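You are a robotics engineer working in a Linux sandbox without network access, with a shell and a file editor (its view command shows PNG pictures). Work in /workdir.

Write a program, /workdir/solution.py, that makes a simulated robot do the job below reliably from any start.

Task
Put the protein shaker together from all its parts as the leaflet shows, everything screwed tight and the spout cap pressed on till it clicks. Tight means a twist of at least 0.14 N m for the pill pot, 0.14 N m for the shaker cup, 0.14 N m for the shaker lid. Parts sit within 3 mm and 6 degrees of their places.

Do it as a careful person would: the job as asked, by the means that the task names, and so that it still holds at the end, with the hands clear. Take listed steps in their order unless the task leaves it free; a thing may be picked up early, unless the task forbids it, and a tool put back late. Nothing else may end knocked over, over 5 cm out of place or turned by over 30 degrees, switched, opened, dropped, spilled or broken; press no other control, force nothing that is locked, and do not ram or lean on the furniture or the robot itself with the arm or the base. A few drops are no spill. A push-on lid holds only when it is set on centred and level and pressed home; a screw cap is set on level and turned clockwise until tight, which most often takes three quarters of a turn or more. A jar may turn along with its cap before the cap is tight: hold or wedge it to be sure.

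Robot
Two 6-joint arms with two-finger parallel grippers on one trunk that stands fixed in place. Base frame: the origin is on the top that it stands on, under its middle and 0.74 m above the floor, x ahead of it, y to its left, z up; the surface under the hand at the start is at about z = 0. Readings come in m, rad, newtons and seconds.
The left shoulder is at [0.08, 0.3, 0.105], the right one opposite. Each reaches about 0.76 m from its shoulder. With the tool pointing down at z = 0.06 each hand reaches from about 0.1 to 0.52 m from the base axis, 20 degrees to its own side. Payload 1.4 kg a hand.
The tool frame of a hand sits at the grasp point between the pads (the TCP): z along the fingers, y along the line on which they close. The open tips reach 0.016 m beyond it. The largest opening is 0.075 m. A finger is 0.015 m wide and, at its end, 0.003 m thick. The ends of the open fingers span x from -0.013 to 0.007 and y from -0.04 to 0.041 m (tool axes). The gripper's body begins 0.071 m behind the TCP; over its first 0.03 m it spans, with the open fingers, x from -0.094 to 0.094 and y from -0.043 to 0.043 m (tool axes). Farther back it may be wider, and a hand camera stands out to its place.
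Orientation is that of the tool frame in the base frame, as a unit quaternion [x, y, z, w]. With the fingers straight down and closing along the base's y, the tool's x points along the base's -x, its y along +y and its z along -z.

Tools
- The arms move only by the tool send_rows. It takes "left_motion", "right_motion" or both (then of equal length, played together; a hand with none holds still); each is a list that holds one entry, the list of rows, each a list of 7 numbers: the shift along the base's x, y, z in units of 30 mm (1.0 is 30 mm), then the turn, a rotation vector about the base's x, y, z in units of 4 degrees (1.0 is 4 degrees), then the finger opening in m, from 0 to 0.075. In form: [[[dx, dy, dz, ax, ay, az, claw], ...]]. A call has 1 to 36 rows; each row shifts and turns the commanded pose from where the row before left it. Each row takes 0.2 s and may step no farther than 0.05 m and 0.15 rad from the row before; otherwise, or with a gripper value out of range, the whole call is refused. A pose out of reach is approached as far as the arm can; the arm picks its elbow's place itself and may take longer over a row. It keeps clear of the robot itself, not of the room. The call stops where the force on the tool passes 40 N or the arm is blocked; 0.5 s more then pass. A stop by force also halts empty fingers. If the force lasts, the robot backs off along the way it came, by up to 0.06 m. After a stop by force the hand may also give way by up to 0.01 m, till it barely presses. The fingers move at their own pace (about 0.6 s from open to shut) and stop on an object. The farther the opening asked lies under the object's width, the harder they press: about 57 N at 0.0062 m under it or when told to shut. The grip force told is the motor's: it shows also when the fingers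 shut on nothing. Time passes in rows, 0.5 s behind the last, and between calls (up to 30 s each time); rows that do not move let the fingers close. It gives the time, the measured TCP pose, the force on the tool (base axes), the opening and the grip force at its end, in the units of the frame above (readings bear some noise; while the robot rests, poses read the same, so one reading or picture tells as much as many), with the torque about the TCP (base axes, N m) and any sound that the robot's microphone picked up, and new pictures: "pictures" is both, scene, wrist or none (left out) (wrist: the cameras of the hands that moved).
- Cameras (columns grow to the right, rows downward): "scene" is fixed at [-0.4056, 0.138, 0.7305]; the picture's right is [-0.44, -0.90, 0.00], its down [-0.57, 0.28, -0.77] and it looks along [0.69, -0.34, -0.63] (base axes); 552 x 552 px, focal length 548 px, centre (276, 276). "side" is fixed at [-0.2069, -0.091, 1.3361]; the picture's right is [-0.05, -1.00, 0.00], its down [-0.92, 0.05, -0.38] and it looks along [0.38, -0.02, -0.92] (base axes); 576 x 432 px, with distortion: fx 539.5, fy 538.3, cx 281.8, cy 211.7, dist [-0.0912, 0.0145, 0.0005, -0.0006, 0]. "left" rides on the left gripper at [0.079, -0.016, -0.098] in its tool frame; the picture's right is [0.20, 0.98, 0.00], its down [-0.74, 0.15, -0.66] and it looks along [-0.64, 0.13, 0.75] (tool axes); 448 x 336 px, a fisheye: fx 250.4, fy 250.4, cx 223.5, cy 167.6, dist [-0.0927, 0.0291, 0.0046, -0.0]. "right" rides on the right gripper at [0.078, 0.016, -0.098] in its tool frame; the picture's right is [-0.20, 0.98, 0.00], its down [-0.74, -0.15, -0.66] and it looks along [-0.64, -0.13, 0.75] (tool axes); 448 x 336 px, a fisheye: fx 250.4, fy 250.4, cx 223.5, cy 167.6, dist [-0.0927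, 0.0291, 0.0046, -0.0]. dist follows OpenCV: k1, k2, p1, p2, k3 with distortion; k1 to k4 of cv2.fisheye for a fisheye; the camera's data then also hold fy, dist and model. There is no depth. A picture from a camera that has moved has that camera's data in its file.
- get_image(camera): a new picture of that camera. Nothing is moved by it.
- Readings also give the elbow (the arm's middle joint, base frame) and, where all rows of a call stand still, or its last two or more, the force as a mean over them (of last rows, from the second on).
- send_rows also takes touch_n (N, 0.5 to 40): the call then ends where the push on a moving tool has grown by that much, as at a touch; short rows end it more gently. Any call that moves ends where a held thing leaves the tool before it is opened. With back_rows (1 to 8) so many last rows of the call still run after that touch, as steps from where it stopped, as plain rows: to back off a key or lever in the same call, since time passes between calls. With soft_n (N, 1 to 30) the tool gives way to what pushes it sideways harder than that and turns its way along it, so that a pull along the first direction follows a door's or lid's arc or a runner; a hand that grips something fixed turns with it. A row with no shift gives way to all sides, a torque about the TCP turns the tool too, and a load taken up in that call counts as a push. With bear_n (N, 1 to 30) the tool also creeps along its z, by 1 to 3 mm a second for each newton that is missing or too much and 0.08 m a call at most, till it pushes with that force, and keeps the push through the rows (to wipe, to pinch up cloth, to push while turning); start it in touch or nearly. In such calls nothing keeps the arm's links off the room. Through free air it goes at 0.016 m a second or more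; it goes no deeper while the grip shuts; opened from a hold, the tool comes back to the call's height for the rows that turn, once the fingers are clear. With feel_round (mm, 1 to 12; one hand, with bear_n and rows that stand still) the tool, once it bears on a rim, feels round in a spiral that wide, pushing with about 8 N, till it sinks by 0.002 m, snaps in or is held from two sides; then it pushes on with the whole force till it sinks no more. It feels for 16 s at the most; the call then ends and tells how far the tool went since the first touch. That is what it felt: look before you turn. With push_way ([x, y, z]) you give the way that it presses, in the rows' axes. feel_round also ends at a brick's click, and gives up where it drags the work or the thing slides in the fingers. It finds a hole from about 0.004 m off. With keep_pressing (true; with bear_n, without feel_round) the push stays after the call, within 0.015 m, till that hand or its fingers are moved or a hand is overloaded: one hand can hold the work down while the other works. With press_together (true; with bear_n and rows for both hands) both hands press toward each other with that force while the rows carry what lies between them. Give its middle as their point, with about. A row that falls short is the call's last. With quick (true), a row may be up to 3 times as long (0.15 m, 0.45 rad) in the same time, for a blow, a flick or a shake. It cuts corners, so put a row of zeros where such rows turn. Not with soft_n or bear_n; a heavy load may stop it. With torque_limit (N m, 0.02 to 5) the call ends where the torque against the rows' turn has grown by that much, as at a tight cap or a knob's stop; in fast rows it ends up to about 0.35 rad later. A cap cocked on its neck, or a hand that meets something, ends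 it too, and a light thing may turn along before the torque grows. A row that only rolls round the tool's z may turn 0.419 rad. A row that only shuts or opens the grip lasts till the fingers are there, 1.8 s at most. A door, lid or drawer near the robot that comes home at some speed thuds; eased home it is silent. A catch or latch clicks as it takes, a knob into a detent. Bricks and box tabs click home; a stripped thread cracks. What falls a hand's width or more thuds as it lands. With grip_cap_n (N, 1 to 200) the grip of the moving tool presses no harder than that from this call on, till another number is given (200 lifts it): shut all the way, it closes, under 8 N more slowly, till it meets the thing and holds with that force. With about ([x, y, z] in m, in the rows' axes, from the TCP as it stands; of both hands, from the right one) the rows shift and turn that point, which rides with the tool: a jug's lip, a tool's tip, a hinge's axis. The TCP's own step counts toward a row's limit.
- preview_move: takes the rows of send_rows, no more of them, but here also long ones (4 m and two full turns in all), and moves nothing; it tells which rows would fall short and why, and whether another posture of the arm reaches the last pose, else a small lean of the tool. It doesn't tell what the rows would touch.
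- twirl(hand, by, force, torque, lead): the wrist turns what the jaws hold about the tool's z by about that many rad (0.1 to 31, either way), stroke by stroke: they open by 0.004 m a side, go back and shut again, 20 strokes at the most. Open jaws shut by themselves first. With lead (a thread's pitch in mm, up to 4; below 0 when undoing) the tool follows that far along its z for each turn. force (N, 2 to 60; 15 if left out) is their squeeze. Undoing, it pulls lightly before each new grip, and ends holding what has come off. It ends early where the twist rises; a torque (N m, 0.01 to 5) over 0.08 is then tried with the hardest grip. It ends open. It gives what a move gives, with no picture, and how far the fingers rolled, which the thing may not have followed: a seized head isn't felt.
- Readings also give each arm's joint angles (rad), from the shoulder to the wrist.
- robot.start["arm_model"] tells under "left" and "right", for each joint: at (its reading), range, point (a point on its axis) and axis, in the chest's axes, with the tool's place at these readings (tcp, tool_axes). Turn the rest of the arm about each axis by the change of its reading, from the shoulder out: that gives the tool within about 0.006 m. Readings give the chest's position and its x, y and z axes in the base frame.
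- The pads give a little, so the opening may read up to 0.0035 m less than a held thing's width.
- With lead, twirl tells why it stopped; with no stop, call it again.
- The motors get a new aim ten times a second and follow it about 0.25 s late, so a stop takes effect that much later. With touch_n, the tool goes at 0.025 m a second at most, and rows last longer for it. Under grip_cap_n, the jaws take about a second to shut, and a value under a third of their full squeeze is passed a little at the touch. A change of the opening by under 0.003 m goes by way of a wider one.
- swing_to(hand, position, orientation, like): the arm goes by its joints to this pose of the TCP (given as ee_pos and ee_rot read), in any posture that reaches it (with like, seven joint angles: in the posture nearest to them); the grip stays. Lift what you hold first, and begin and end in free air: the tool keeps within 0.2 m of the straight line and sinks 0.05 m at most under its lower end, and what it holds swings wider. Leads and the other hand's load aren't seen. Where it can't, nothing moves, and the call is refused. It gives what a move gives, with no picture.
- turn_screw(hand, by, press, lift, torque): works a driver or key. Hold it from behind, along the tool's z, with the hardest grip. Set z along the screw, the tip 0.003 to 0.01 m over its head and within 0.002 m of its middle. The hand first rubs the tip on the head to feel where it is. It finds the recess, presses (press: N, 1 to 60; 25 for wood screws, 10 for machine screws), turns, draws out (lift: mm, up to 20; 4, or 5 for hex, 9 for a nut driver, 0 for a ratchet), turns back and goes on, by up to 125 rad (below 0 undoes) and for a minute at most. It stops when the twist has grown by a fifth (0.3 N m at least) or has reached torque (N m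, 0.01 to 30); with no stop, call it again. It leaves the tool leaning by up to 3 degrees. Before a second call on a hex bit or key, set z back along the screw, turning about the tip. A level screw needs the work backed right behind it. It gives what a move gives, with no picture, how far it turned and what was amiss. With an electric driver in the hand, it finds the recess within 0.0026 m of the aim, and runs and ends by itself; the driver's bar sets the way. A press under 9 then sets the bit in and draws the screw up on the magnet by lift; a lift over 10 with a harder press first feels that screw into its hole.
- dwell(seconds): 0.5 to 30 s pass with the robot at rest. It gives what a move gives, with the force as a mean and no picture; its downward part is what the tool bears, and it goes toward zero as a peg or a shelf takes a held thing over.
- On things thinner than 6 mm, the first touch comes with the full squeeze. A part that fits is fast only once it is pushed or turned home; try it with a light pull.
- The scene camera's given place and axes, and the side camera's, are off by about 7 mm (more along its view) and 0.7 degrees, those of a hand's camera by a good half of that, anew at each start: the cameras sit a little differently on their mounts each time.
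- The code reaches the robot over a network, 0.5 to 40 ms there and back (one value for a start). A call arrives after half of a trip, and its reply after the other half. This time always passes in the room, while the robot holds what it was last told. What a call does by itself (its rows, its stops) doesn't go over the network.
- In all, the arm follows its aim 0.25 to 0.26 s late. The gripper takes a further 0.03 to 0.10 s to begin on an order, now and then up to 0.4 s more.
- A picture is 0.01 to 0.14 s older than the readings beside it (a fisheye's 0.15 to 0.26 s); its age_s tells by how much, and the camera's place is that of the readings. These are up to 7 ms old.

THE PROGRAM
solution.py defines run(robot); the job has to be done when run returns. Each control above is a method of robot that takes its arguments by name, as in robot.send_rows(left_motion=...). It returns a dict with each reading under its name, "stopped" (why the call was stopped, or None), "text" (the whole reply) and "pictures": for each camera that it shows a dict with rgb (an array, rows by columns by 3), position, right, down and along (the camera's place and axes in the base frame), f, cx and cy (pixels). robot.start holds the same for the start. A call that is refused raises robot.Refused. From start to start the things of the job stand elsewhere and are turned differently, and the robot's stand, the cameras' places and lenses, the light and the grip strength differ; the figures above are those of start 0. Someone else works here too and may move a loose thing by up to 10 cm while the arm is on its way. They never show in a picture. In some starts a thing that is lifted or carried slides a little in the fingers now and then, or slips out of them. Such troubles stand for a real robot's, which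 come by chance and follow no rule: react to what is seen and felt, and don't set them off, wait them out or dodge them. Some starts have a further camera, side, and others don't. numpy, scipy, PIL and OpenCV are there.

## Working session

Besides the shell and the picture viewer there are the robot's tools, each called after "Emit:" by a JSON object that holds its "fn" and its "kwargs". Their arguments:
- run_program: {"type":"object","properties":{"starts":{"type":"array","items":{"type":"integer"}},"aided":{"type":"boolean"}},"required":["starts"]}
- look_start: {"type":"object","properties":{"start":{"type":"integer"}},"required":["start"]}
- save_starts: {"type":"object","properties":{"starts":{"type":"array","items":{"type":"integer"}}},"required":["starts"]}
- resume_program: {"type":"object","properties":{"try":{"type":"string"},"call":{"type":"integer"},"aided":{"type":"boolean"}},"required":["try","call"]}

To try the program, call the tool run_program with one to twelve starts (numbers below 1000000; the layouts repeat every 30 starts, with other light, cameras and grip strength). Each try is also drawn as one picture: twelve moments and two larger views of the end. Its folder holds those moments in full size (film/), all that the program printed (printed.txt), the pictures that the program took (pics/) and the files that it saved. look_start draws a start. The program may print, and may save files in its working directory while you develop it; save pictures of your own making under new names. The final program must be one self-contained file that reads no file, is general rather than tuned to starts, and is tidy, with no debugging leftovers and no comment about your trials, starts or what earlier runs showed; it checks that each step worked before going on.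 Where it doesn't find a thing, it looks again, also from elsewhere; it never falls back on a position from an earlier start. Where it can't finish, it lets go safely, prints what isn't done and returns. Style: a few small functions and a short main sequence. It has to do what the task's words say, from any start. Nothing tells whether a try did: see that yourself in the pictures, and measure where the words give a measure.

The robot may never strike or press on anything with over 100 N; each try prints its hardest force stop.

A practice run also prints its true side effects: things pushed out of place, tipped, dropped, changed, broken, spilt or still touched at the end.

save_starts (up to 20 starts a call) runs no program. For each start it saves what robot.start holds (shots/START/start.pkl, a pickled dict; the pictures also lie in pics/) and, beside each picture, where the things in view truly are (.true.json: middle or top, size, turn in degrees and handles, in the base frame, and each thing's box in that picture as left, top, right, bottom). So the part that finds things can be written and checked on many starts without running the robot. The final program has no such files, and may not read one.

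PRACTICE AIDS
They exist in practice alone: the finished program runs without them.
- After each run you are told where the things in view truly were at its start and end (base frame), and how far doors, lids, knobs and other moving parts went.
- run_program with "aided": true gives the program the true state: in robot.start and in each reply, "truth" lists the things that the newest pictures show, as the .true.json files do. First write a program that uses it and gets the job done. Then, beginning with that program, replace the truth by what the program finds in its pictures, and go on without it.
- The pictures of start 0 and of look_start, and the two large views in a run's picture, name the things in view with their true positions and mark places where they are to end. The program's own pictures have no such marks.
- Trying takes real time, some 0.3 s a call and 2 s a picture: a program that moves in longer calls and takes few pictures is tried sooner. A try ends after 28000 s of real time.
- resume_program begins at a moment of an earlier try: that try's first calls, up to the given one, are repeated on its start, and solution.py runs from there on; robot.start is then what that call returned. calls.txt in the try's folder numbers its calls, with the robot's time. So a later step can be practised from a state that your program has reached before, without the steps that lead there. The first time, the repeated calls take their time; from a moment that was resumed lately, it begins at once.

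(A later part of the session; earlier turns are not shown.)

```bash
cd /workdir && ls && wc -l src/*.py && cat dbg.py && cat dry.sh && cat build.sh
```

```text
__pycache__
bear.py
bear2.py
bear3.py
build.sh
bundle.py
cal.pkl
cal.py
cal2.py
col.py
dbg.py
det.py
det2.py
dims.py
dry.sh
ed.py
ekf.py
fake.py
fingers.py
models.py
off.pkl
old
ov.py
pics
replay.py
room.py
runs
sc.py
shots
solution.py
src
start0
stiff.py
t.py
tools.py
v
  173 src/1_geometry.py
   55 src/2_parts.py
  178 src/3_vision.py
  126 src/4_finding.py
  136 src/5_arm.py
  319 src/6_bench.py
  463 src/7_task.py
   33 src/aided.py
   44 src/dev.py
  245 src/old_task.py
   11 src/x.py
   12 src/y.py
    7 src/z.py
 1802 total
Pathfinder.route=route
#!/bin/bash
cd /workdir; A=(); B=(); i=0; for s in "$@"; do if (( i++ % 2 )); then B+=($s); else A+=($s); fi; done
(OMP_NUM_THREADS=1 python3 fake.py "${A[@]}" > /tmp/a.txt 2>&1 & OMP_NUM_THREADS=1 python3 fake.py "${B[@]}" > /tmp/b.txt 2>&1; wait); cat /tmp/a.txt /tmp/b.txt | grep -v '^ *File\|^$\|^ *[~^]\+$\|^    [a-z]' | sed 's/Traceback (most recent call last)://'
#!/bin/bash
# ./build.sh extra files -> solution.py
cd /workdir; cat src/[1-7]_*.py "$@" > solution.py; python3 -m py_compile solution.py
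```

```bash
cd /workdir && cat src/1_geometry.py src/2_parts.py
```

```text
"""Puts a protein shaker together with two arms. Lengths are in m and poses are 4 x 4 matrices."""
from collections import namedtuple
from contextlib import contextmanager
from functools import cached_property

import cv2
import numpy as np
from numpy.linalg import inv, norm
from scipy.sparse.csgraph import dijkstra
from scipy.spatial import ConvexHull
from scipy.spatial.distance import cdist
from scipy.spatial.transform import Rotation

X, Y, Z = range(3)
MM, DEG = 0.001, np.pi / 180


class Trouble(Exception):
    """A step did not go as it should."""


# ---------------------------------------------------------------- geometry

def turn(axis, angle):
    T = np.zeros(np.shape(angle) + (4, 4)) + np.eye(4)
    i, j = (axis + 1) % 3, (axis + 2) % 3
    T[..., i, i] = T[..., j, j] = np.cos(angle)
    T[..., j, i], T[..., i, j] = np.sin(angle), -np.sin(angle)
    return T


def shift(x=0.0, y=0.0, z=0.0):
    T = np.zeros(np.broadcast(x, y, z).shape + (4, 4)) + np.eye(4)
    T[..., X, 3], T[..., Y, 3], T[..., Z, 3] = x, y, z
    return T


def frame(position, axes):
    T = shift(*position)
    T[:3, :3] = axes
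    return T


def nudge(twist, pivot):
    """The motion that turns about a pivot by twist[3:] and shifts by twist[:3]."""
    return frame(pivot + twist[:3], Rotation.from_rotvec(twist[3:]).as_matrix()) @ shift(*-pivot)


def difference(A, B):
    """The shift and the rotation vector that lead from pose A to pose B."""
    return np.r_[B[:3, 3] - A[:3, 3], Rotation.from_matrix(B[:3, :3] @ A[:3, :3].T).as_rotvec()]


def apply(T, points):
    return points @ np.swapaxes(T[..., :3, :3], -1, -2) + (T[..., None, :3, 3] if T.ndim > 2 else T[:3, 3])


def heading(T):
    """Where the x axis of a pose points, seen from above."""
    return np.arctan2(-T[..., X, Y], T[..., Y, Y])


def upright(T):
    return shift(*T[:3, 3]) @ turn(Z, heading(T))


def grid(*axes):
    return np.stack(np.meshgrid(*axes, indexing='ij'), -1).reshape(-1, len(axes))


class Shape:
    """A solid of upright tubes (r in, r out, z0, z1, x) and boxes (pose, low corner, high corner)."""

    def __init__(self, tubes=(), boxes=()):
        self.tubes, self.boxes = np.reshape(tubes, (-1, 5)), list(boxes)
        rims = [(side, radii[side], round(z, 9), x) for *radii, z0, z1, x in self.tubes
                for side in (0, 1) for z in (z0, z1)]
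        self.rims = [rim[1:] for rim in rims if rim[1] and rims.count(rim) == 1]

    def hides(self, points, eye, gap):
        """Whether the solid, shrunk by the gap, lies between each point and the eye."""
        d = np.where(np.abs(eye - points) < 1e-9, 1e-9, eye - points)
        hit = np.zeros(len(points), bool)
        for r0, r1, z0, z1, x in self.tubes:
            ends = (np.array([[z0 + gap], [z1 - gap]]) - points[:, Z]) / d[:, Z]
            t0, t1 = np.maximum(ends.min(0), 0), np.minimum(ends.max(0), 1)
            a = points[:, :2] - [x, 0]
            nearest = np.clip(-(a * d[:, :2]).sum(1) / (d[:, :2]**2).sum(1), t0, t1)
            first, last, least = (norm(a + t[:, None] * d[:, :2], axis=1) for t in (t0, t1, nearest))
            hit |= (t0 < t1) & (least < r1 - gap) & (np.maximum(first, last) > r0 + gap * (r0 > 0))
        for T, low, high in self.boxes:
            ends = (np.array([[low + gap], [high - gap]]) - apply(inv(T), points)) / (d @ T[:3, :3] + 1e-12)
            hit |= np.maximum(ends.min(0).max(1), 0) < np.minimum(ends.max(0).min(1), 1)
        return hit

    def lines(self, eye, step):
        """Points and tangents along all rims, corners and outlines, as seen from the eye."""
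        found = []
        for r, z, x in self.rims:
            a = np.linspace(0, 2 * np.pi, int(2 * np.pi * r / step) + 4, endpoint=False)
            found.append((np.c_[x + r * np.cos(a), r * np.sin(a), z + 0 * a], np.c_[-np.sin(a), np.cos(a), 0 * a]))
        for _, r1, z0, z1, x in self.tubes:
            far = np.hypot(eye[X] - x, eye[Y])
            for side in (-1, 1) if far > r1 else ():
                a = np.arctan2(eye[Y], eye[X] - x) + side * np.arccos(r1 / far)
                found.append(line(*(np.array([x + r1 * np.cos(a), r1 * np.sin(a), z]) for z in (z0, z1)), step))
        for T, low, high in self.boxes:
            for axis, u, v in np.ndindex(3, 2, 2):
                ends = [np.where(np.roll([end, u, v], axis), high, low) for end in (0, 1)]
                found.append(line(*apply(T, np.array(ends)), step))
        return map(np.vstack, zip(*found))


def line(a, b, step):
    """Points and tangents along a straight edge."""
    n = int(norm(b - a) / step) + 1
    return a + np.outer((np.arange(n) + 0.5) / n, b - a), np.tile((b - a) / norm(b - a), (n, 1))


def solid(tubes, fins=()):
    """A shape from sizes in mm: tubes (r in, r out, z0, z1[, x]) and fins (degrees, r0, r1, half width, z0, z1)."""
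    return Shape([np.array((tube + (0,))[:5]) * MM for tube in tubes],
                 [(turn(Z, a * DEG), np.array([r0, -w, z0]) * MM, np.array([r1, w, z1]) * MM)
                  for a, r0, r1, w, z0, z1 in fins])


# ---------------------------------------------------------------- kinematics

AXES = (Z, Y, Y, Y, X, Z)
LINKS = shift(np.array([0.02, 0, -0.06, 0, 0, 0.044]), 0, np.array([0, 0.264, 0.245, 0.0738, 0, 0.1668]))
LOWEST = np.array([-2.5, -1.0, 0.3, -1.536, -1.536, -2.059])
HIGHEST = np.array([2.5, 2.059, 3.054, 1.536, 1.536, 2.059])
LEVERS = np.array([1, 1, 1, 0.6, 0.6, 0.5])
OPEN = 0.075

# The outline of a finger in the tool frame, y counted from its inner face.
FINGER = np.array([(7.3, 21.2, -44.9), (7.4, 7.4, -12), (7.2, 5.9, -3.2), (7.2, 2.8, 14.7), (7.3, 0.4, 17.3),
                   (-6.1, -0.3, 13.4), (-44.9, 1.9, -30)]) * MM

# Balls (x, y, z, radius) that cover a finger, the rest of the right hand, and the links by their joints' frames.
FINGER_BALLS = np.array([(1, 2, 9, 7), (-4, 3, -5, 11), (-22, 4, -24, 13), (-1, 10, -30, 12), (-44, 5, -47, 15),
                         (-8, 12, -55, 16), (-68, 5, -66, 13)]) * MM
HAND_BALLS = np.array([(x, y, -83, 14) for x in (-83, -5) for y in (-32, 0, 32)]
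                      + [(-44, 0, -105, 36), (-44, 0, -140, 34), (79, 16, -98, 20), (92, 18, -114, 20),
                         (45, 10, -122, 20), (5, 0, -125, 24)]) * MM
LINK_BALLS = {1: np.array([(0, 0, z, 42) for z in (80, 140, 200, 264)]) * MM,
              2: np.array([(-45, 0, 0, 55)] + [(-60, 0, z, 36) for z in (50, 98, 147, 196, 245)]) * MM,
              3: np.array([(0, 0, 74, 36), (-50, 0, 66, 40)]) * MM}


def chain(q, base):
    """The frames of the six joints and, last, of the tool."""
    frames, T = [], base
    for k, axis in enumerate(AXES):
        frames.append(T @ turn(axis, q[..., k]))
        T = frames[-1] @ LINKS[k]
    return frames + [T]


def angles(T, base):
    """The joint angles that put the tool at a pose; NaN where it is too far."""
    wrist = inv(base) @ T @ inv(LINKS[5])
    yaw = np.arctan2(wrist[..., Y, 3], wrist[..., X, 3])
    M = inv(LINKS[0]) @ turn(Z, -yaw) @ wrist
    pitch = (np.arctan2(M[..., X, Z], M[..., Z, Z]) + 1) % (2 * np.pi) - 1
    r, z = M[..., X, 3] - LINKS[3, Z, 3] * np.sin(pitch), M[..., Z, 3] - LINKS[3, Z, 3] * np.cos(pitch)
    upper, fore, crank = LINKS[1, Z, 3], norm(LINKS[2, :3, 3]), np.arctan2(-LINKS[2, X, 3], LINKS[2, Z, 3])
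    cos = (r**2 + z**2 - upper**2 - fore**2) / (2 * upper * fore)
    bend = np.arccos(np.where(np.abs(cos) < 1, cos, np.nan))
    lift = np.arctan2(r, z) - np.arctan2(fore * np.sin(bend), upper + fore * cos)
    return np.stack([yaw, lift, bend + crank, pitch - lift - bend - crank,
                     -np.arcsin(M[..., Y, Z]), np.arctan2(M[..., Y, X], M[..., Y, Y])], -1)


# ---------------------------------------------------------------- the parts, in the leaflet's order

ROUND = np.arange(-180, 180, 15)


class Part:
    """A part standing upright. Sizes are given in mm and angles in degrees.

    seat: height of its foot in the finished shaker. grip: x, height and width of where it is held.
    sides: the headings that the hand may have against it. tilts: how far the hand may lean.
    coloured: the height from which it has its colour."""

    def __init__(self, name, colour, shape, seat, grip, sides=ROUND, tilts=(0, 15, 30), coloured=0):
        self.name, self.colour, self.shape, self.seat, self.coloured = name, colour, shape, seat * MM, coloured * MM
        self.grip_x, self.grip_z, self.width = np.array(grip) * MM
        self.sides, self.tilts = np.array(sides) * DEG, np.array(tilts) * DEG
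        self.radius = max([shape.tubes[0, 1]] + [high[X] for _, _, high in shape.boxes])
        self.reach = max(self.radius, (shape.tubes[:, 1] + shape.tubes[:, 4]).max())
        self.round = not shape.boxes and not shape.tubes[:, 4].any()
        self.height = max([shape.tubes[:, 3].max()] + [high[Z] for _, _, high in shape.boxes])


POWDER_POT = Part('powder pot', 'black', solid([(23.1, 28.8, 0, 39.2), (23.1, 24.3, 39.2, 48.7), (0, 23.1, 0, 2.7)]),
                  0, (0, 34, 58))
SCOOP = Part('scoop', 'blue', solid([(15.7, 17.9, 0, 20.3), (0, 15.7, 0, 1.2)], [(0, 15.3, 17.3, 5.9, 20.3, 41.7)]),
             4, (16, 50, 12), sides=(0, 180), tilts=(0, 15))
PILL_POT = Part('pill pot', 'orange', solid([(22.9, 29, 0, 27.9), (22.9, 24.4, 27.9, 37.4), (0, 22.9, 0, 11.8)]),
                40, (0, 22, 58), tilts=(0, 15))
DIVIDER = Part('divider', 'white', solid([(0, 6, 0, 23.7)], [(a, 6, 21.8, 1.2, 0, 12.9) for a in (0, 120, 240)]),
               51.5, (0, 32.5, 12), tilts=(0, 15))
CUP = Part('cup', 'teal', solid([(23.2, 28.8, 0, 144.2), (23.2, 24.6, 144.2, 162), (20.3, 23.2, 150.6, 153.6)]),
           68, (0, 128, 58), tilts=(20, 30, 40))
LOOP = Part('carry loop', 'red', solid([(25.8, 29.6, 0, 7), (10.6, 14.6, 0, 7, 41.4)]),
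            212, (0, 19.5, 59), sides=(-30, -15, 0, 15, 30, 150, 165, 180, 195, 210), tilts=(22, 30, 40))
GRID = Part('mixing grid', 'yellow', solid([(19.1, 22.2, 0, 4.3), (0, 5.7, 0, 19)]),
            221.4, (0, 25.5, 11.5), tilts=(25, 32, 40))
LID = Part('lid', 'black', solid([(8.8, 28.9, 0, 13.8), (8.8, 10.5, 13.8, 31.5)]), 220, (0, 35, 22), tilts=(28, 34, 40))
CAP = Part('spout cap', 'orange', solid([(0, 14.9, 0, 18.9)]), 234, (0, 24, 30), tilts=(28, 34, 40))
PARTS = [POWDER_POT, SCOOP, PILL_POT, DIVIDER, CUP, LOOP, GRID, LID, CAP]
SCREWED = (PILL_POT, CUP, LID)


def stack(parts):
    """The first parts put together, as one round part that is held by the last of its vessels."""
    tubes = np.vstack([part.shape.tubes + [0, 0, part.seat, part.seat, 0] for part in parts if part is not SCOOP])
    top = [part for part in parts if part in (POWDER_POT, PILL_POT, CUP)][-1]
    grip = np.array([0, top.seat + top.grip_z, top.width]) / MM
    return Part('shaker', top.colour, Shape(tubes[tubes[:, 4] == 0]), 0, grip, tilts=top.tilts / DEG, coloured=top.seat / MM)


def grasps(x, z, sides, tilt):
    """Poses of the tool on an upright thing, with the lowest bit of the pads on its middle."""
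    return shift(x) @ turn(Z, sides) @ shift(0.002 - 0.012 * np.sin(tilt), 0, z) @ turn(Y, np.pi - tilt)
```

```bash
cd /workdir && cat fake.py && cat src/3_vision.py src/4_finding.py
```

```text
# kinematic dry run without pictures: python3 fake.py starts...
import sys, time; from tools import *
REPLAY=True
exec(open('solution.py').read())
class Fake:
    Refused=ValueError
    def __init__(s,k):
        s.start=load(k); s.start['pictures'].pop('side') if os.environ.get('NOSIDE') else 0; s.start['truth']=list(truth(k).values()); s.r=dict(s.start); s.r['text']=''; s.r['stopped']=None; s.r['truth']=None; s.n=0
    def send_rows(s,**kw):
        r=dict(s.r)
        for h in ('left','right'):
            for row in kw.get(h+'_motion',[[]])[0]:
                assert np.linalg.norm(row[:3])*.03<.05 and np.linalg.norm(row[3:6])*np.radians(4)<.15,row
                r[h+'_ee_pos']=np.array(r[h+'_ee_pos'])+np.array(row[:3])*.03
                r[h+'_ee_rot']=(Rotation.from_rotvec(np.radians(4)*np.array(row[3:6]))*Rotation.from_quat(r[h+'_ee_rot'])).as_quat()
        s.r=r; return r
def survey(b):
    global B; B=b
    for p in [b.shaker]+PARTS[1:]: b.note(p,true_pose(p),0.003)
    S=b.surroundings; bare=np.ones(MAP.shape[:2],bool)
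    x,y,_=np.moveaxis(apply(inv(S.leaflet),MAP.reshape(-1,3)).reshape(MAP.shape),-1,0)
    bare=(x<0)&(cv2.morphologyEx(S.table.astype(np.uint8),cv2.MORPH_CLOSE,np.ones((41,41)))>0)
    mine=[TN.get(p.name,p.name) for p in PARTS]
    for n,t in TRUTH.items():
        if n not in mine and 'leaflet' not in n: bare&=norm(MAP[...,:2]-t['centre'][:2],axis=-1)>min(max(t['size'][:2])/2,0.05)
    S.mark_bare(bare)
    for a in b.arms: park(b,a)
Bench.measure=lambda s,v,near=0:list(s.standing)
_view=Arm.view
Arm.view=lambda s,fresh=True:None if fresh else _view(s,False)
sight=lambda bench,view,part,pose,spread,others=():Sighting(pose,1,0,None)
off_seat=lambda bench,arm,eye:(arm.pose@arm.held)[:3,3]-seat_of(bench,arm.load)
check_seated=lambda *a:None
sight_load=lambda *a,**k:None
close_on=lambda arm,part,force=0:arm.grip(0)
trace=lambda *a:None
_wind=wind
def wind(arm,r,foot,stroke,most,*a): _wind(arm,r,foot,stroke,min(most,2),*a); return True
_rel=relocate
def relocate(b,p,w):
    r=_rel(b,p,w); print('relocate',p.name,r,end='; '); return r
_pick=pick
def pick(b,p,c): print(f'{p.name} {c.arm.name[0]}{c.tilt/DEG:.0f} {c.room*1e3:.0f}',end='; '); _pick(b,p,c)
_p=print
def print(*a,**k):
    if a and a[0]!='==': _p(*[round(x,3) if isinstance(x,float) else x for x in a],**{'end':'; ',**k})
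exec(open("dbg.py").read())
for k in sys.argv[1:]: TRUTH.clear(); LOG.clear(); _p('\nstart',k,end=': '); run(Fake(int(k)))

# ---------------------------------------------------------------- fitting shapes to pictures

Sighting = namedtuple('Sighting', 'pose score height doubt')
TABLE = -0.17 - 0.1j  # the table's green, as the logarithms of red and blue over green


def camera_pose(picture):
    u, _, vt = np.linalg.svd(np.array([picture['right'], picture['down'], picture['along']]).T)
    return frame(picture['position'], u @ vt)


def ramp(value, zero, one):
    return np.clip((value - zero) / (one - zero), 0, 1)


def colour_cast(chroma):
    """How far off the table's colour is in a picture: it is the greenest of the common colours."""
    edges = np.linspace(-0.205, 0.205, 42)
    counts = np.histogram2d((chroma - TABLE).real, (chroma - TABLE).imag, [edges, edges])[0]
    red, blue = grid(edges[1:] - 0.005, edges[1:] - 0.005).T
    k = np.argmax((cv2.GaussianBlur(counts, (0, 0), 1.5).ravel() - 10) * np.exp(-12 * red - 6 * blue))
    return red[k] + 1j * blue[k] if counts.sum() > 5000 else 0


def colour_maps(image):
    """For each colour, how much each pixel looks like it, from 0 to 1."""
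    light = np.log(image + 4)
    chroma = light[..., 0] - light[..., 1] + 0.04 + 1j * (light[..., 2] - light[..., 1])
    chroma -= colour_cast(chroma[light[..., 1] > 3.7])
    strength = np.abs(chroma)

    def hue(angle, within):
        return ramp(np.abs(np.angle(chroma * np.exp(-1j * angle * DEG))) / DEG, within + 8, within)

    maps = {name: hue(angle, within) * ramp(strength, least, least + 0.12) for name, angle, within, least in
            (('red', -5, 15, 0.2), ('orange', -48, 16, 0.25), ('yellow', -80, 12, 0.2), ('teal', 180, 14, 0.25),
             ('blue', 130, 28, 0.2))}
    maps['green'] = hue(-150, 25) * ramp(strength, 0.05, 0.1) * ramp(strength, 0.5, 0.4)
    shade = light.max(-1) - np.average(light[..., 1], weights=maps['green'] * ramp(light[..., 1], 3.5, 4.2) + 1e-3)
    grey = ramp(strength, 0.25, 0.15) * (1 - maps['green'])
    maps['black'] = np.maximum(grey * ramp(shade, 0.4, 0.1), ramp(shade, -0.5, -0.9) * ramp(strength, 0.5, 0.35))
    maps['white'] = grey * ramp(shade, -0.3, 0.2)
    maps['paper'] = grey * ramp(shade, 0.15, 0.45)
    maps['green'] *= ramp(shade, -1.1, -0.8)
    return {name: values.astype(np.float32) for name, values in maps.items()}


class View:
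    """One picture with its lens and its camera's pose."""

    def __init__(self, picture, pose=None):
        self.pose = camera_pose(picture) if pose is None else pose
        self.f = np.array([picture['f'], picture.get('fy', picture['f'])])
        self.centre = np.array([picture['cx'], picture['cy']], float)
        self.k, self.fisheye = np.array(picture.get('dist', np.zeros(5))), picture.get('model') == 'fisheye'
        self.image = cv2.GaussianBlur(picture['rgb'].astype(np.float32), (0, 0), 0.6)
        self.gx, self.gy = (cv2.Sobel(self.image, cv2.CV_32F, 1 - k, k, scale=1 / 8) for k in (0, 1))
        self.noise = float(np.median(norm(self.gx, axis=2))) + 0.3
        self.free, self.arm = np.pad(np.ones(np.subtract(self.image.shape[:2], 4), np.float32), 2), None
        if self.fisheye:
            rows, columns = np.indices(self.free.shape)
            self.free[np.hypot(columns - self.centre[0], rows - self.centre[1]) > 0.96 * self.f[0]] = 0

    @cached_property
    def colours(self):
        return colour_maps(self.image)

    @property
    def eye(self):
        return self.pose[:3, 3]

    def project(self, points):
        v, k = (points - self.eye) @ self.pose[:3, :3], self.k
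        r = np.hypot(v[..., X], v[..., Y]) + 1e-12
        t = np.arctan2(r, v[..., Z]) if self.fisheye else r / np.maximum(v[..., Z], 1e-3)
        s = t**2 if self.fisheye else np.minimum(t**2, 1)
        bent = t * (1 + s * (k[0] + s * (k[1] + s * k[2] * self.fisheye)))
        return v[..., :2] * (bent / r)[..., None] * self.f + self.centre

    def at(self, image, uv):
        where = np.asarray(uv, np.float32).reshape(len(uv), -1, 2)
        values = [cv2.remap(image, where[k:k + 30000], None, cv2.INTER_LINEAR) for k in range(0, len(uv), 30000)]
        return np.concatenate(values).reshape(uv.shape[:-1] + image.shape[2:])

    def normals(self, points, tangents):
        t = self.project(points + 1e-4 * tangents) - self.project(points)
        return t[..., ::-1] * [-1, 1] / (norm(t, axis=-1, keepdims=True) + 1e-12)

    def edge(self, uv, n):
        """How strong the picture's edge is across the normals n."""
        gx, gy = self.at(self.gx, uv), self.at(self.gy, uv)
        across = norm(gx * n[..., :1] + gy * n[..., 1:], axis=-1)
        return np.maximum(across - norm(gy * n[..., :1] - gx * n[..., 1:], axis=-1), 0)

    def support(self, points, normals, shifts):
        """How well the picture's edges bear out an outline, for each of many shifts of it."""
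        some = slice(None, None, len(points) // 70 + 1)
        e = self.edge(self.project(points[some] + shifts[:, None]), normals[some])
        return (e / (e + 6 * self.noise)).mean(1)

    def match(self, points, normals, reach):
        """Pixels along each normal to the best edge within reach, and that edge's weight."""
        s = np.arange(-reach - 0.5, reach + 0.6, 0.5)
        e = self.edge(self.project(points)[:, None] + s[:, None] * normals[:, None], normals[:, None])
        inner = e[:, 1:-1]
        worth = ((inner >= e[:, :-2]) & (inner > e[:, 2:])) * inner**2 / (inner**2 + (4 * self.noise)**2)
        i, k = np.arange(len(e)), np.argmax(worth * np.exp(-(s[1:-1] / reach)**2), 1)
        a, b, c = e[i, k], e[i, k + 1], e[i, k + 2]
        return s[k + 1] + np.clip(0.25 * (a - c) / (a - 2 * b + c - 1e-9), -0.25, 0.25), worth[i, k]


def unhidden(view, points, others):
    """Which points are in the picture and not behind other shapes."""
    shown = view.at(view.free, view.project(points)) > 0.5
    for other, where in others:
        shown &= ~other.hides(apply(inv(where), points), apply(inv(where), view.eye), -0.3 * MM)
    return shown


def outline(view, shape, pose, others=()):
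    """The edges of a shape that neither itself nor other shapes hide: points, and their normals in the picture."""
    eye = apply(inv(pose), view.eye)
    points, tangents = shape.lines(eye, 3 * norm(eye) / view.f[0])
    shown = ~shape.hides(points, eye, 0.3 * MM)
    points = apply(pose, points)
    shown &= unhidden(view, points, others)
    return points[shown], view.normals(points[shown], tangents[shown] @ pose[:3, :3].T)


def refine(view, edges, pose, pivot, leeway):
    """Moves a pose till the edges that belong to it lie on the picture's.

    Gives the pose, the share of the edges that were found, and the covariance of its twist about the pivot."""
    prior, moved = np.diag(np.array(leeway)**-2.0), np.zeros(6)
    for reach in (3, 3, 2, 2, 1.5, 1.5):
        points, normals = edges(pose)
        if len(points) < 12:
            return pose, 0.0, inv(prior)
        off, found = view.match(points, normals, reach)
        uv, middle = view.project(points), apply(pose, pivot)
        J = np.stack([((view.project(points + 1e-5 * e) - uv) * normals).sum(1) / 1e-5 for e in np.eye(3)], 1)
        J, step = np.c_[J, np.cross(points - middle, J)], np.zeros(6)
        for _ in range(3):
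            weight = found / (1 + (3 * (off - J @ step) / reach)**2)
            doubt = inv(J.T @ (J * weight[:, None]) + prior)
            step = doubt @ (J.T @ (weight * off) - prior @ moved)
        pose, moved = nudge(step, middle) @ pose, moved + step
    return pose, weight.mean(), doubt


def fit(view, shape, pose, spread, others=(), lean=0.05):
    """Finds a shape within about spread of a pose."""
    points, normals = outline(view, shape, pose, others)
    if len(points) < 12:
        return Sighting(pose, 0.0, 0.0, None)
    ray = points.mean(0) - view.eye
    axes = np.linalg.svd(ray[None])[2]
    across = np.linspace(-spread, spread, 2 * min(int(0.7 * spread * view.f[0] / norm(ray)) + 1, 18) + 1)
    shifts = grid(np.linspace(-spread, spread, 5), across, across) @ axes
    best = shifts[np.argmax(view.support(points, normals, shifts) * (1 - 0.05 * norm(shifts, axis=1) / spread))]
    height = apply(inv(pose), points)[:, Z].mean()
    pose, score, doubt = refine(view, lambda T: outline(view, shape, T, others), shift(*best) @ pose,
                                np.array([0, 0, height]), [spread] * 3 + [lean, lean, 0.3])
    return Sighting(pose, score, height, doubt[:5, :5])


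def find_mount(picture, tool, opening):
    """The pose of a hand's camera in the tool frame, set right by where it sees its own fingers."""
    view = View(picture, inv(tool) @ camera_pose(picture))
    fingers = [(FINGER + [0, opening / 2, 0]) * [1, side, 1] for side in (-1, 1)]
    points, tangents = map(np.vstack, zip(*(line(a, b, MM) for f in fingers for a, b in zip(f, f[1:]))))
    shifts = grid(*[np.arange(-13, 14) * MM] * 3)
    start = shift(*shifts[np.argmax(view.support(points, view.normals(points, tangents), shifts))])
    pose, score, _ = refine(view, lambda T: (apply(T, points), view.normals(apply(T, points), tangents)), start,
                            np.zeros(3), [0.004] * 3 + [0.003] * 3)
    return inv(pose) @ view.pose, score


# ---------------------------------------------------------------- finding things anywhere on the table

CELL = 0.004
MAP_X, MAP_Y = np.arange(-0.1, 0.85, CELL), np.arange(-0.75, 0.75, CELL)
MAP = grid(MAP_X, MAP_Y, [0.0]).reshape(len(MAP_X), len(MAP_Y), 3)


def seen_from_above(view, colour, height):
    """A map of where a level plane is seen in a colour."""
    return view.at(view.colours[colour] * view.free, view.project(MAP + [0, 0, height]))


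def contrast(view, part, pose, others=()):
    """How much more of the part's colour there is within its outline than round it."""
    middle, reach = np.array([0, 0, part.height / 2]), np.hypot(part.reach, part.height / 2) + 0.006
    eye = apply(inv(pose), view.eye)
    axes, across = np.linalg.svd((middle - eye)[None])[2], np.linspace(-reach, reach, 40)
    plane = middle + grid([0.0], across, across) @ axes
    behind = eye + (plane - eye) * (1 + reach / norm(middle - eye))
    inside = part.shape.hides(behind, eye, 0).reshape(40, 40)
    around = cv2.dilate(inside.astype(np.uint8), np.ones((7, 7))).astype(bool) & ~inside
    points = apply(pose, eye + (plane - eye) * (1 - 0.5 * reach / norm(middle - eye)))
    shown = unhidden(view, points, others).reshape(40, 40)
    if (inside & shown).sum() < 0.4 * inside.sum() or not (around & shown).any():
        return 0.0
    colour = view.at(view.colours[part.colour], view.project(points)).reshape(40, 40)
    return (colour[inside & shown].mean() - colour[around & shown].mean()) * ((inside & shown).sum() / inside.sum())**0.5


def turned_to_fit(view, part, pose, others):
    """Of all headings of a part that is not round, the one that the picture bears out best."""
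    def support(T):
        points, normals = outline(view, part.shape, T, others)
        return view.support(points, normals, near).max() if len(points) > 12 else 0

    near = grid(*[np.linspace(-0.012, 0.012, 11)] * 2, [0.0])
    poses = pose @ turn(Z, ROUND * DEG) @ shift((part.radius - part.reach) / 2)
    return pose if part.round else max(poses, key=support)


def blobs(view, part, wanted):
    """The middles of the patches of a part's colour and about its size, the likeliest first."""
    low = min((part.height - part.coloured) / 2, 0.025)
    levels = part.coloured + low, max(part.coloured + low, part.height - 0.05)
    colour = np.minimum(*(seen_from_above(view, part.colour, z) for z in levels))
    patches = cv2.morphologyEx((colour > 0.4).astype(np.uint8), cv2.MORPH_CLOSE, np.ones((3, 3)))
    _, _, boxes, middles = cv2.connectedComponentsWithStats(patches)
    found, green = [], cv2.blur(seen_from_above(view, 'green', 0), (round(2 * part.radius / CELL) + 12,) * 2)
    for box, (j, i) in zip(boxes[1:], np.round(middles[1:]).astype(int)):
        slant = norm((MAP[i, j] - view.eye)[:2]) / view.eye[Z]
        misfit = abs(np.log(CELL * box[2:4].max() / (part.radius + part.reach + slant * low)))
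        if misfit < 0.8 and wanted(MAP[i, j]):
            found.append((misfit - 2 * green[i, j], i, j))
    return [MAP[i, j] for _, i, j in sorted(found)]


def candidates(view, part, others, wanted):
    """Where a picture shows something like a part, at places that are wanted: (likeness, pose) for each."""
    found = []
    for blob in blobs(view, part, wanted)[:4]:
        pose = turned_to_fit(view, part, shift(*blob), others)
        seen = fit(view, part.shape, pose, 0.012 + 0.12 * part.height, others, lean=0.03)
        middle = apply(seen.pose, np.array([0, 0, seen.height]))
        stretch = (view.eye[Z] - seen.height) / (view.eye[Z] - middle[Z])
        place = view.eye + (middle - view.eye) * stretch
        likeness = seen.score * contrast(view, part, seen.pose, others) * np.exp(-((stretch - 1) / 0.12)**2)
        found.append((likeness, shift(*place[:2]) @ turn(Z, heading(seen.pose))))
    return found


def leaflet_support(view, poses):
    """How well a picture shows a leaflet at each pose: paper within its outline, none round it, table before it."""
    def sample(colour, up, along):
        up, along = grid(up, along).T
        points = np.c_[0.13 * up * np.where(up < 0, 2, 1), 0.21 * along, 0.265 * np.maximum(up, 0)]
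        return view.at(colour * view.free, view.project(apply(poses, points))).mean(1)

    wide, high = np.linspace(-0.9, 0.9, 7), np.linspace(0.1, 0.9, 5)
    paper, green = (cv2.blur(view.colours[name], (5, 5)) for name in ('paper', 'green'))
    facing = apply(inv(poses), view.eye[None])[:, 0] @ [-0.265, 0, 0.13] > 0
    return facing * (sample(paper, high, wide) + sample(paper - green, [0.04], wide)
                     + sample(green - paper, [-0.05], wide) + sample(paper, [0.95], wide) - sample(paper, [1.06], wide)
                     + sample(paper, high, [-0.94, 0.94]) - sample(paper, high, [-1.07, 1.07]))


class Surroundings:
    """The leaflets, walls round the table but at its front, and low clutter wherever it has not been seen bare.

    The leaflet's pose is at the middle of its lower edge, with x pointing into it. A second one stands to its right."""

    BOARD = Shape(boxes=[(turn(Y, np.arctan2(0.13, 0.265)), np.array([0, -1.0, 0]), np.array([0.01, 0.21, 0.295]))])

    def __init__(self, views):
        self.leaflet, self.bare = np.eye(4), np.zeros(MAP.shape[:2], np.uint8)
        self.place_leaflet(views, np.arange(0.2, 0.7, 0.02), np.arange(-0.4, 0.6, 0.02), np.arange(-30, 121, 5))
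        self.review(views)
        self.table = np.any([seen_from_above(view, 'green', 0) > 0.5 for view in views if not view.fisheye], 0)
        self.mark_bare(False)

    def place_leaflet(self, views, *ranges):
        x, y, angle = grid(*ranges).T
        poses = self.leaflet @ shift(x, y) @ turn(Z, angle * DEG)
        self.leaflet = poses[np.argmax(sum(leaflet_support(view, poses) for view in views))]

    def review(self, views):
        self.place_leaflet(views, *[np.linspace(-0.04, 0.04, 17)] * 2, np.arange(-6, 7))

    def mark_bare(self, cells):
        self.bare |= cells
        self.clear = CELL * cv2.distanceTransform(np.pad(self.bare[1:-1, 1:-1], 1), cv2.DIST_L2, 5)
        table = cv2.morphologyEx(self.table | self.bare, cv2.MORPH_OPEN, np.ones((15, 15))) > 0
        free = np.vstack([MAP[table][:, :2], grid([-0.2, 0.3], [-0.42, 0.42])])
        self.walls = ConvexHull(np.vstack([free, free - 0.3 * self.leaflet[:2, X]])).equations

    def in_front(self, point):
        x, y, _ = apply(inv(self.leaflet), point)
        return x < (0.01 if y < 0.21 else 0.19) and min(norm(point[:2] - [0.06, y]) for y in (-0.3, 0.3)) < 0.8

    def distance(self, points):
        x, y, z = np.moveaxis(apply(inv(self.leaflet), points), -1, 0)
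        board = np.maximum.reduce([(0.13 * z - 0.265 * x) / 0.295, z - 0.265, y - 0.21])
        cell = np.clip(np.round((points - MAP[0, 0])[..., :2] / CELL).astype(int), 0, np.subtract(self.bare.shape, 1))
        clutter = np.hypot(self.clear[cell[..., X], cell[..., Y]], np.maximum(z - 0.03, 0))
        walls = -(points[..., :2] @ self.walls[:, :2].T + self.walls[:, 2]).max(-1)
        return np.minimum.reduce([board - 0.01, 0.19 - x, walls - 0.03, points[..., X] + 0.2, clutter])
```

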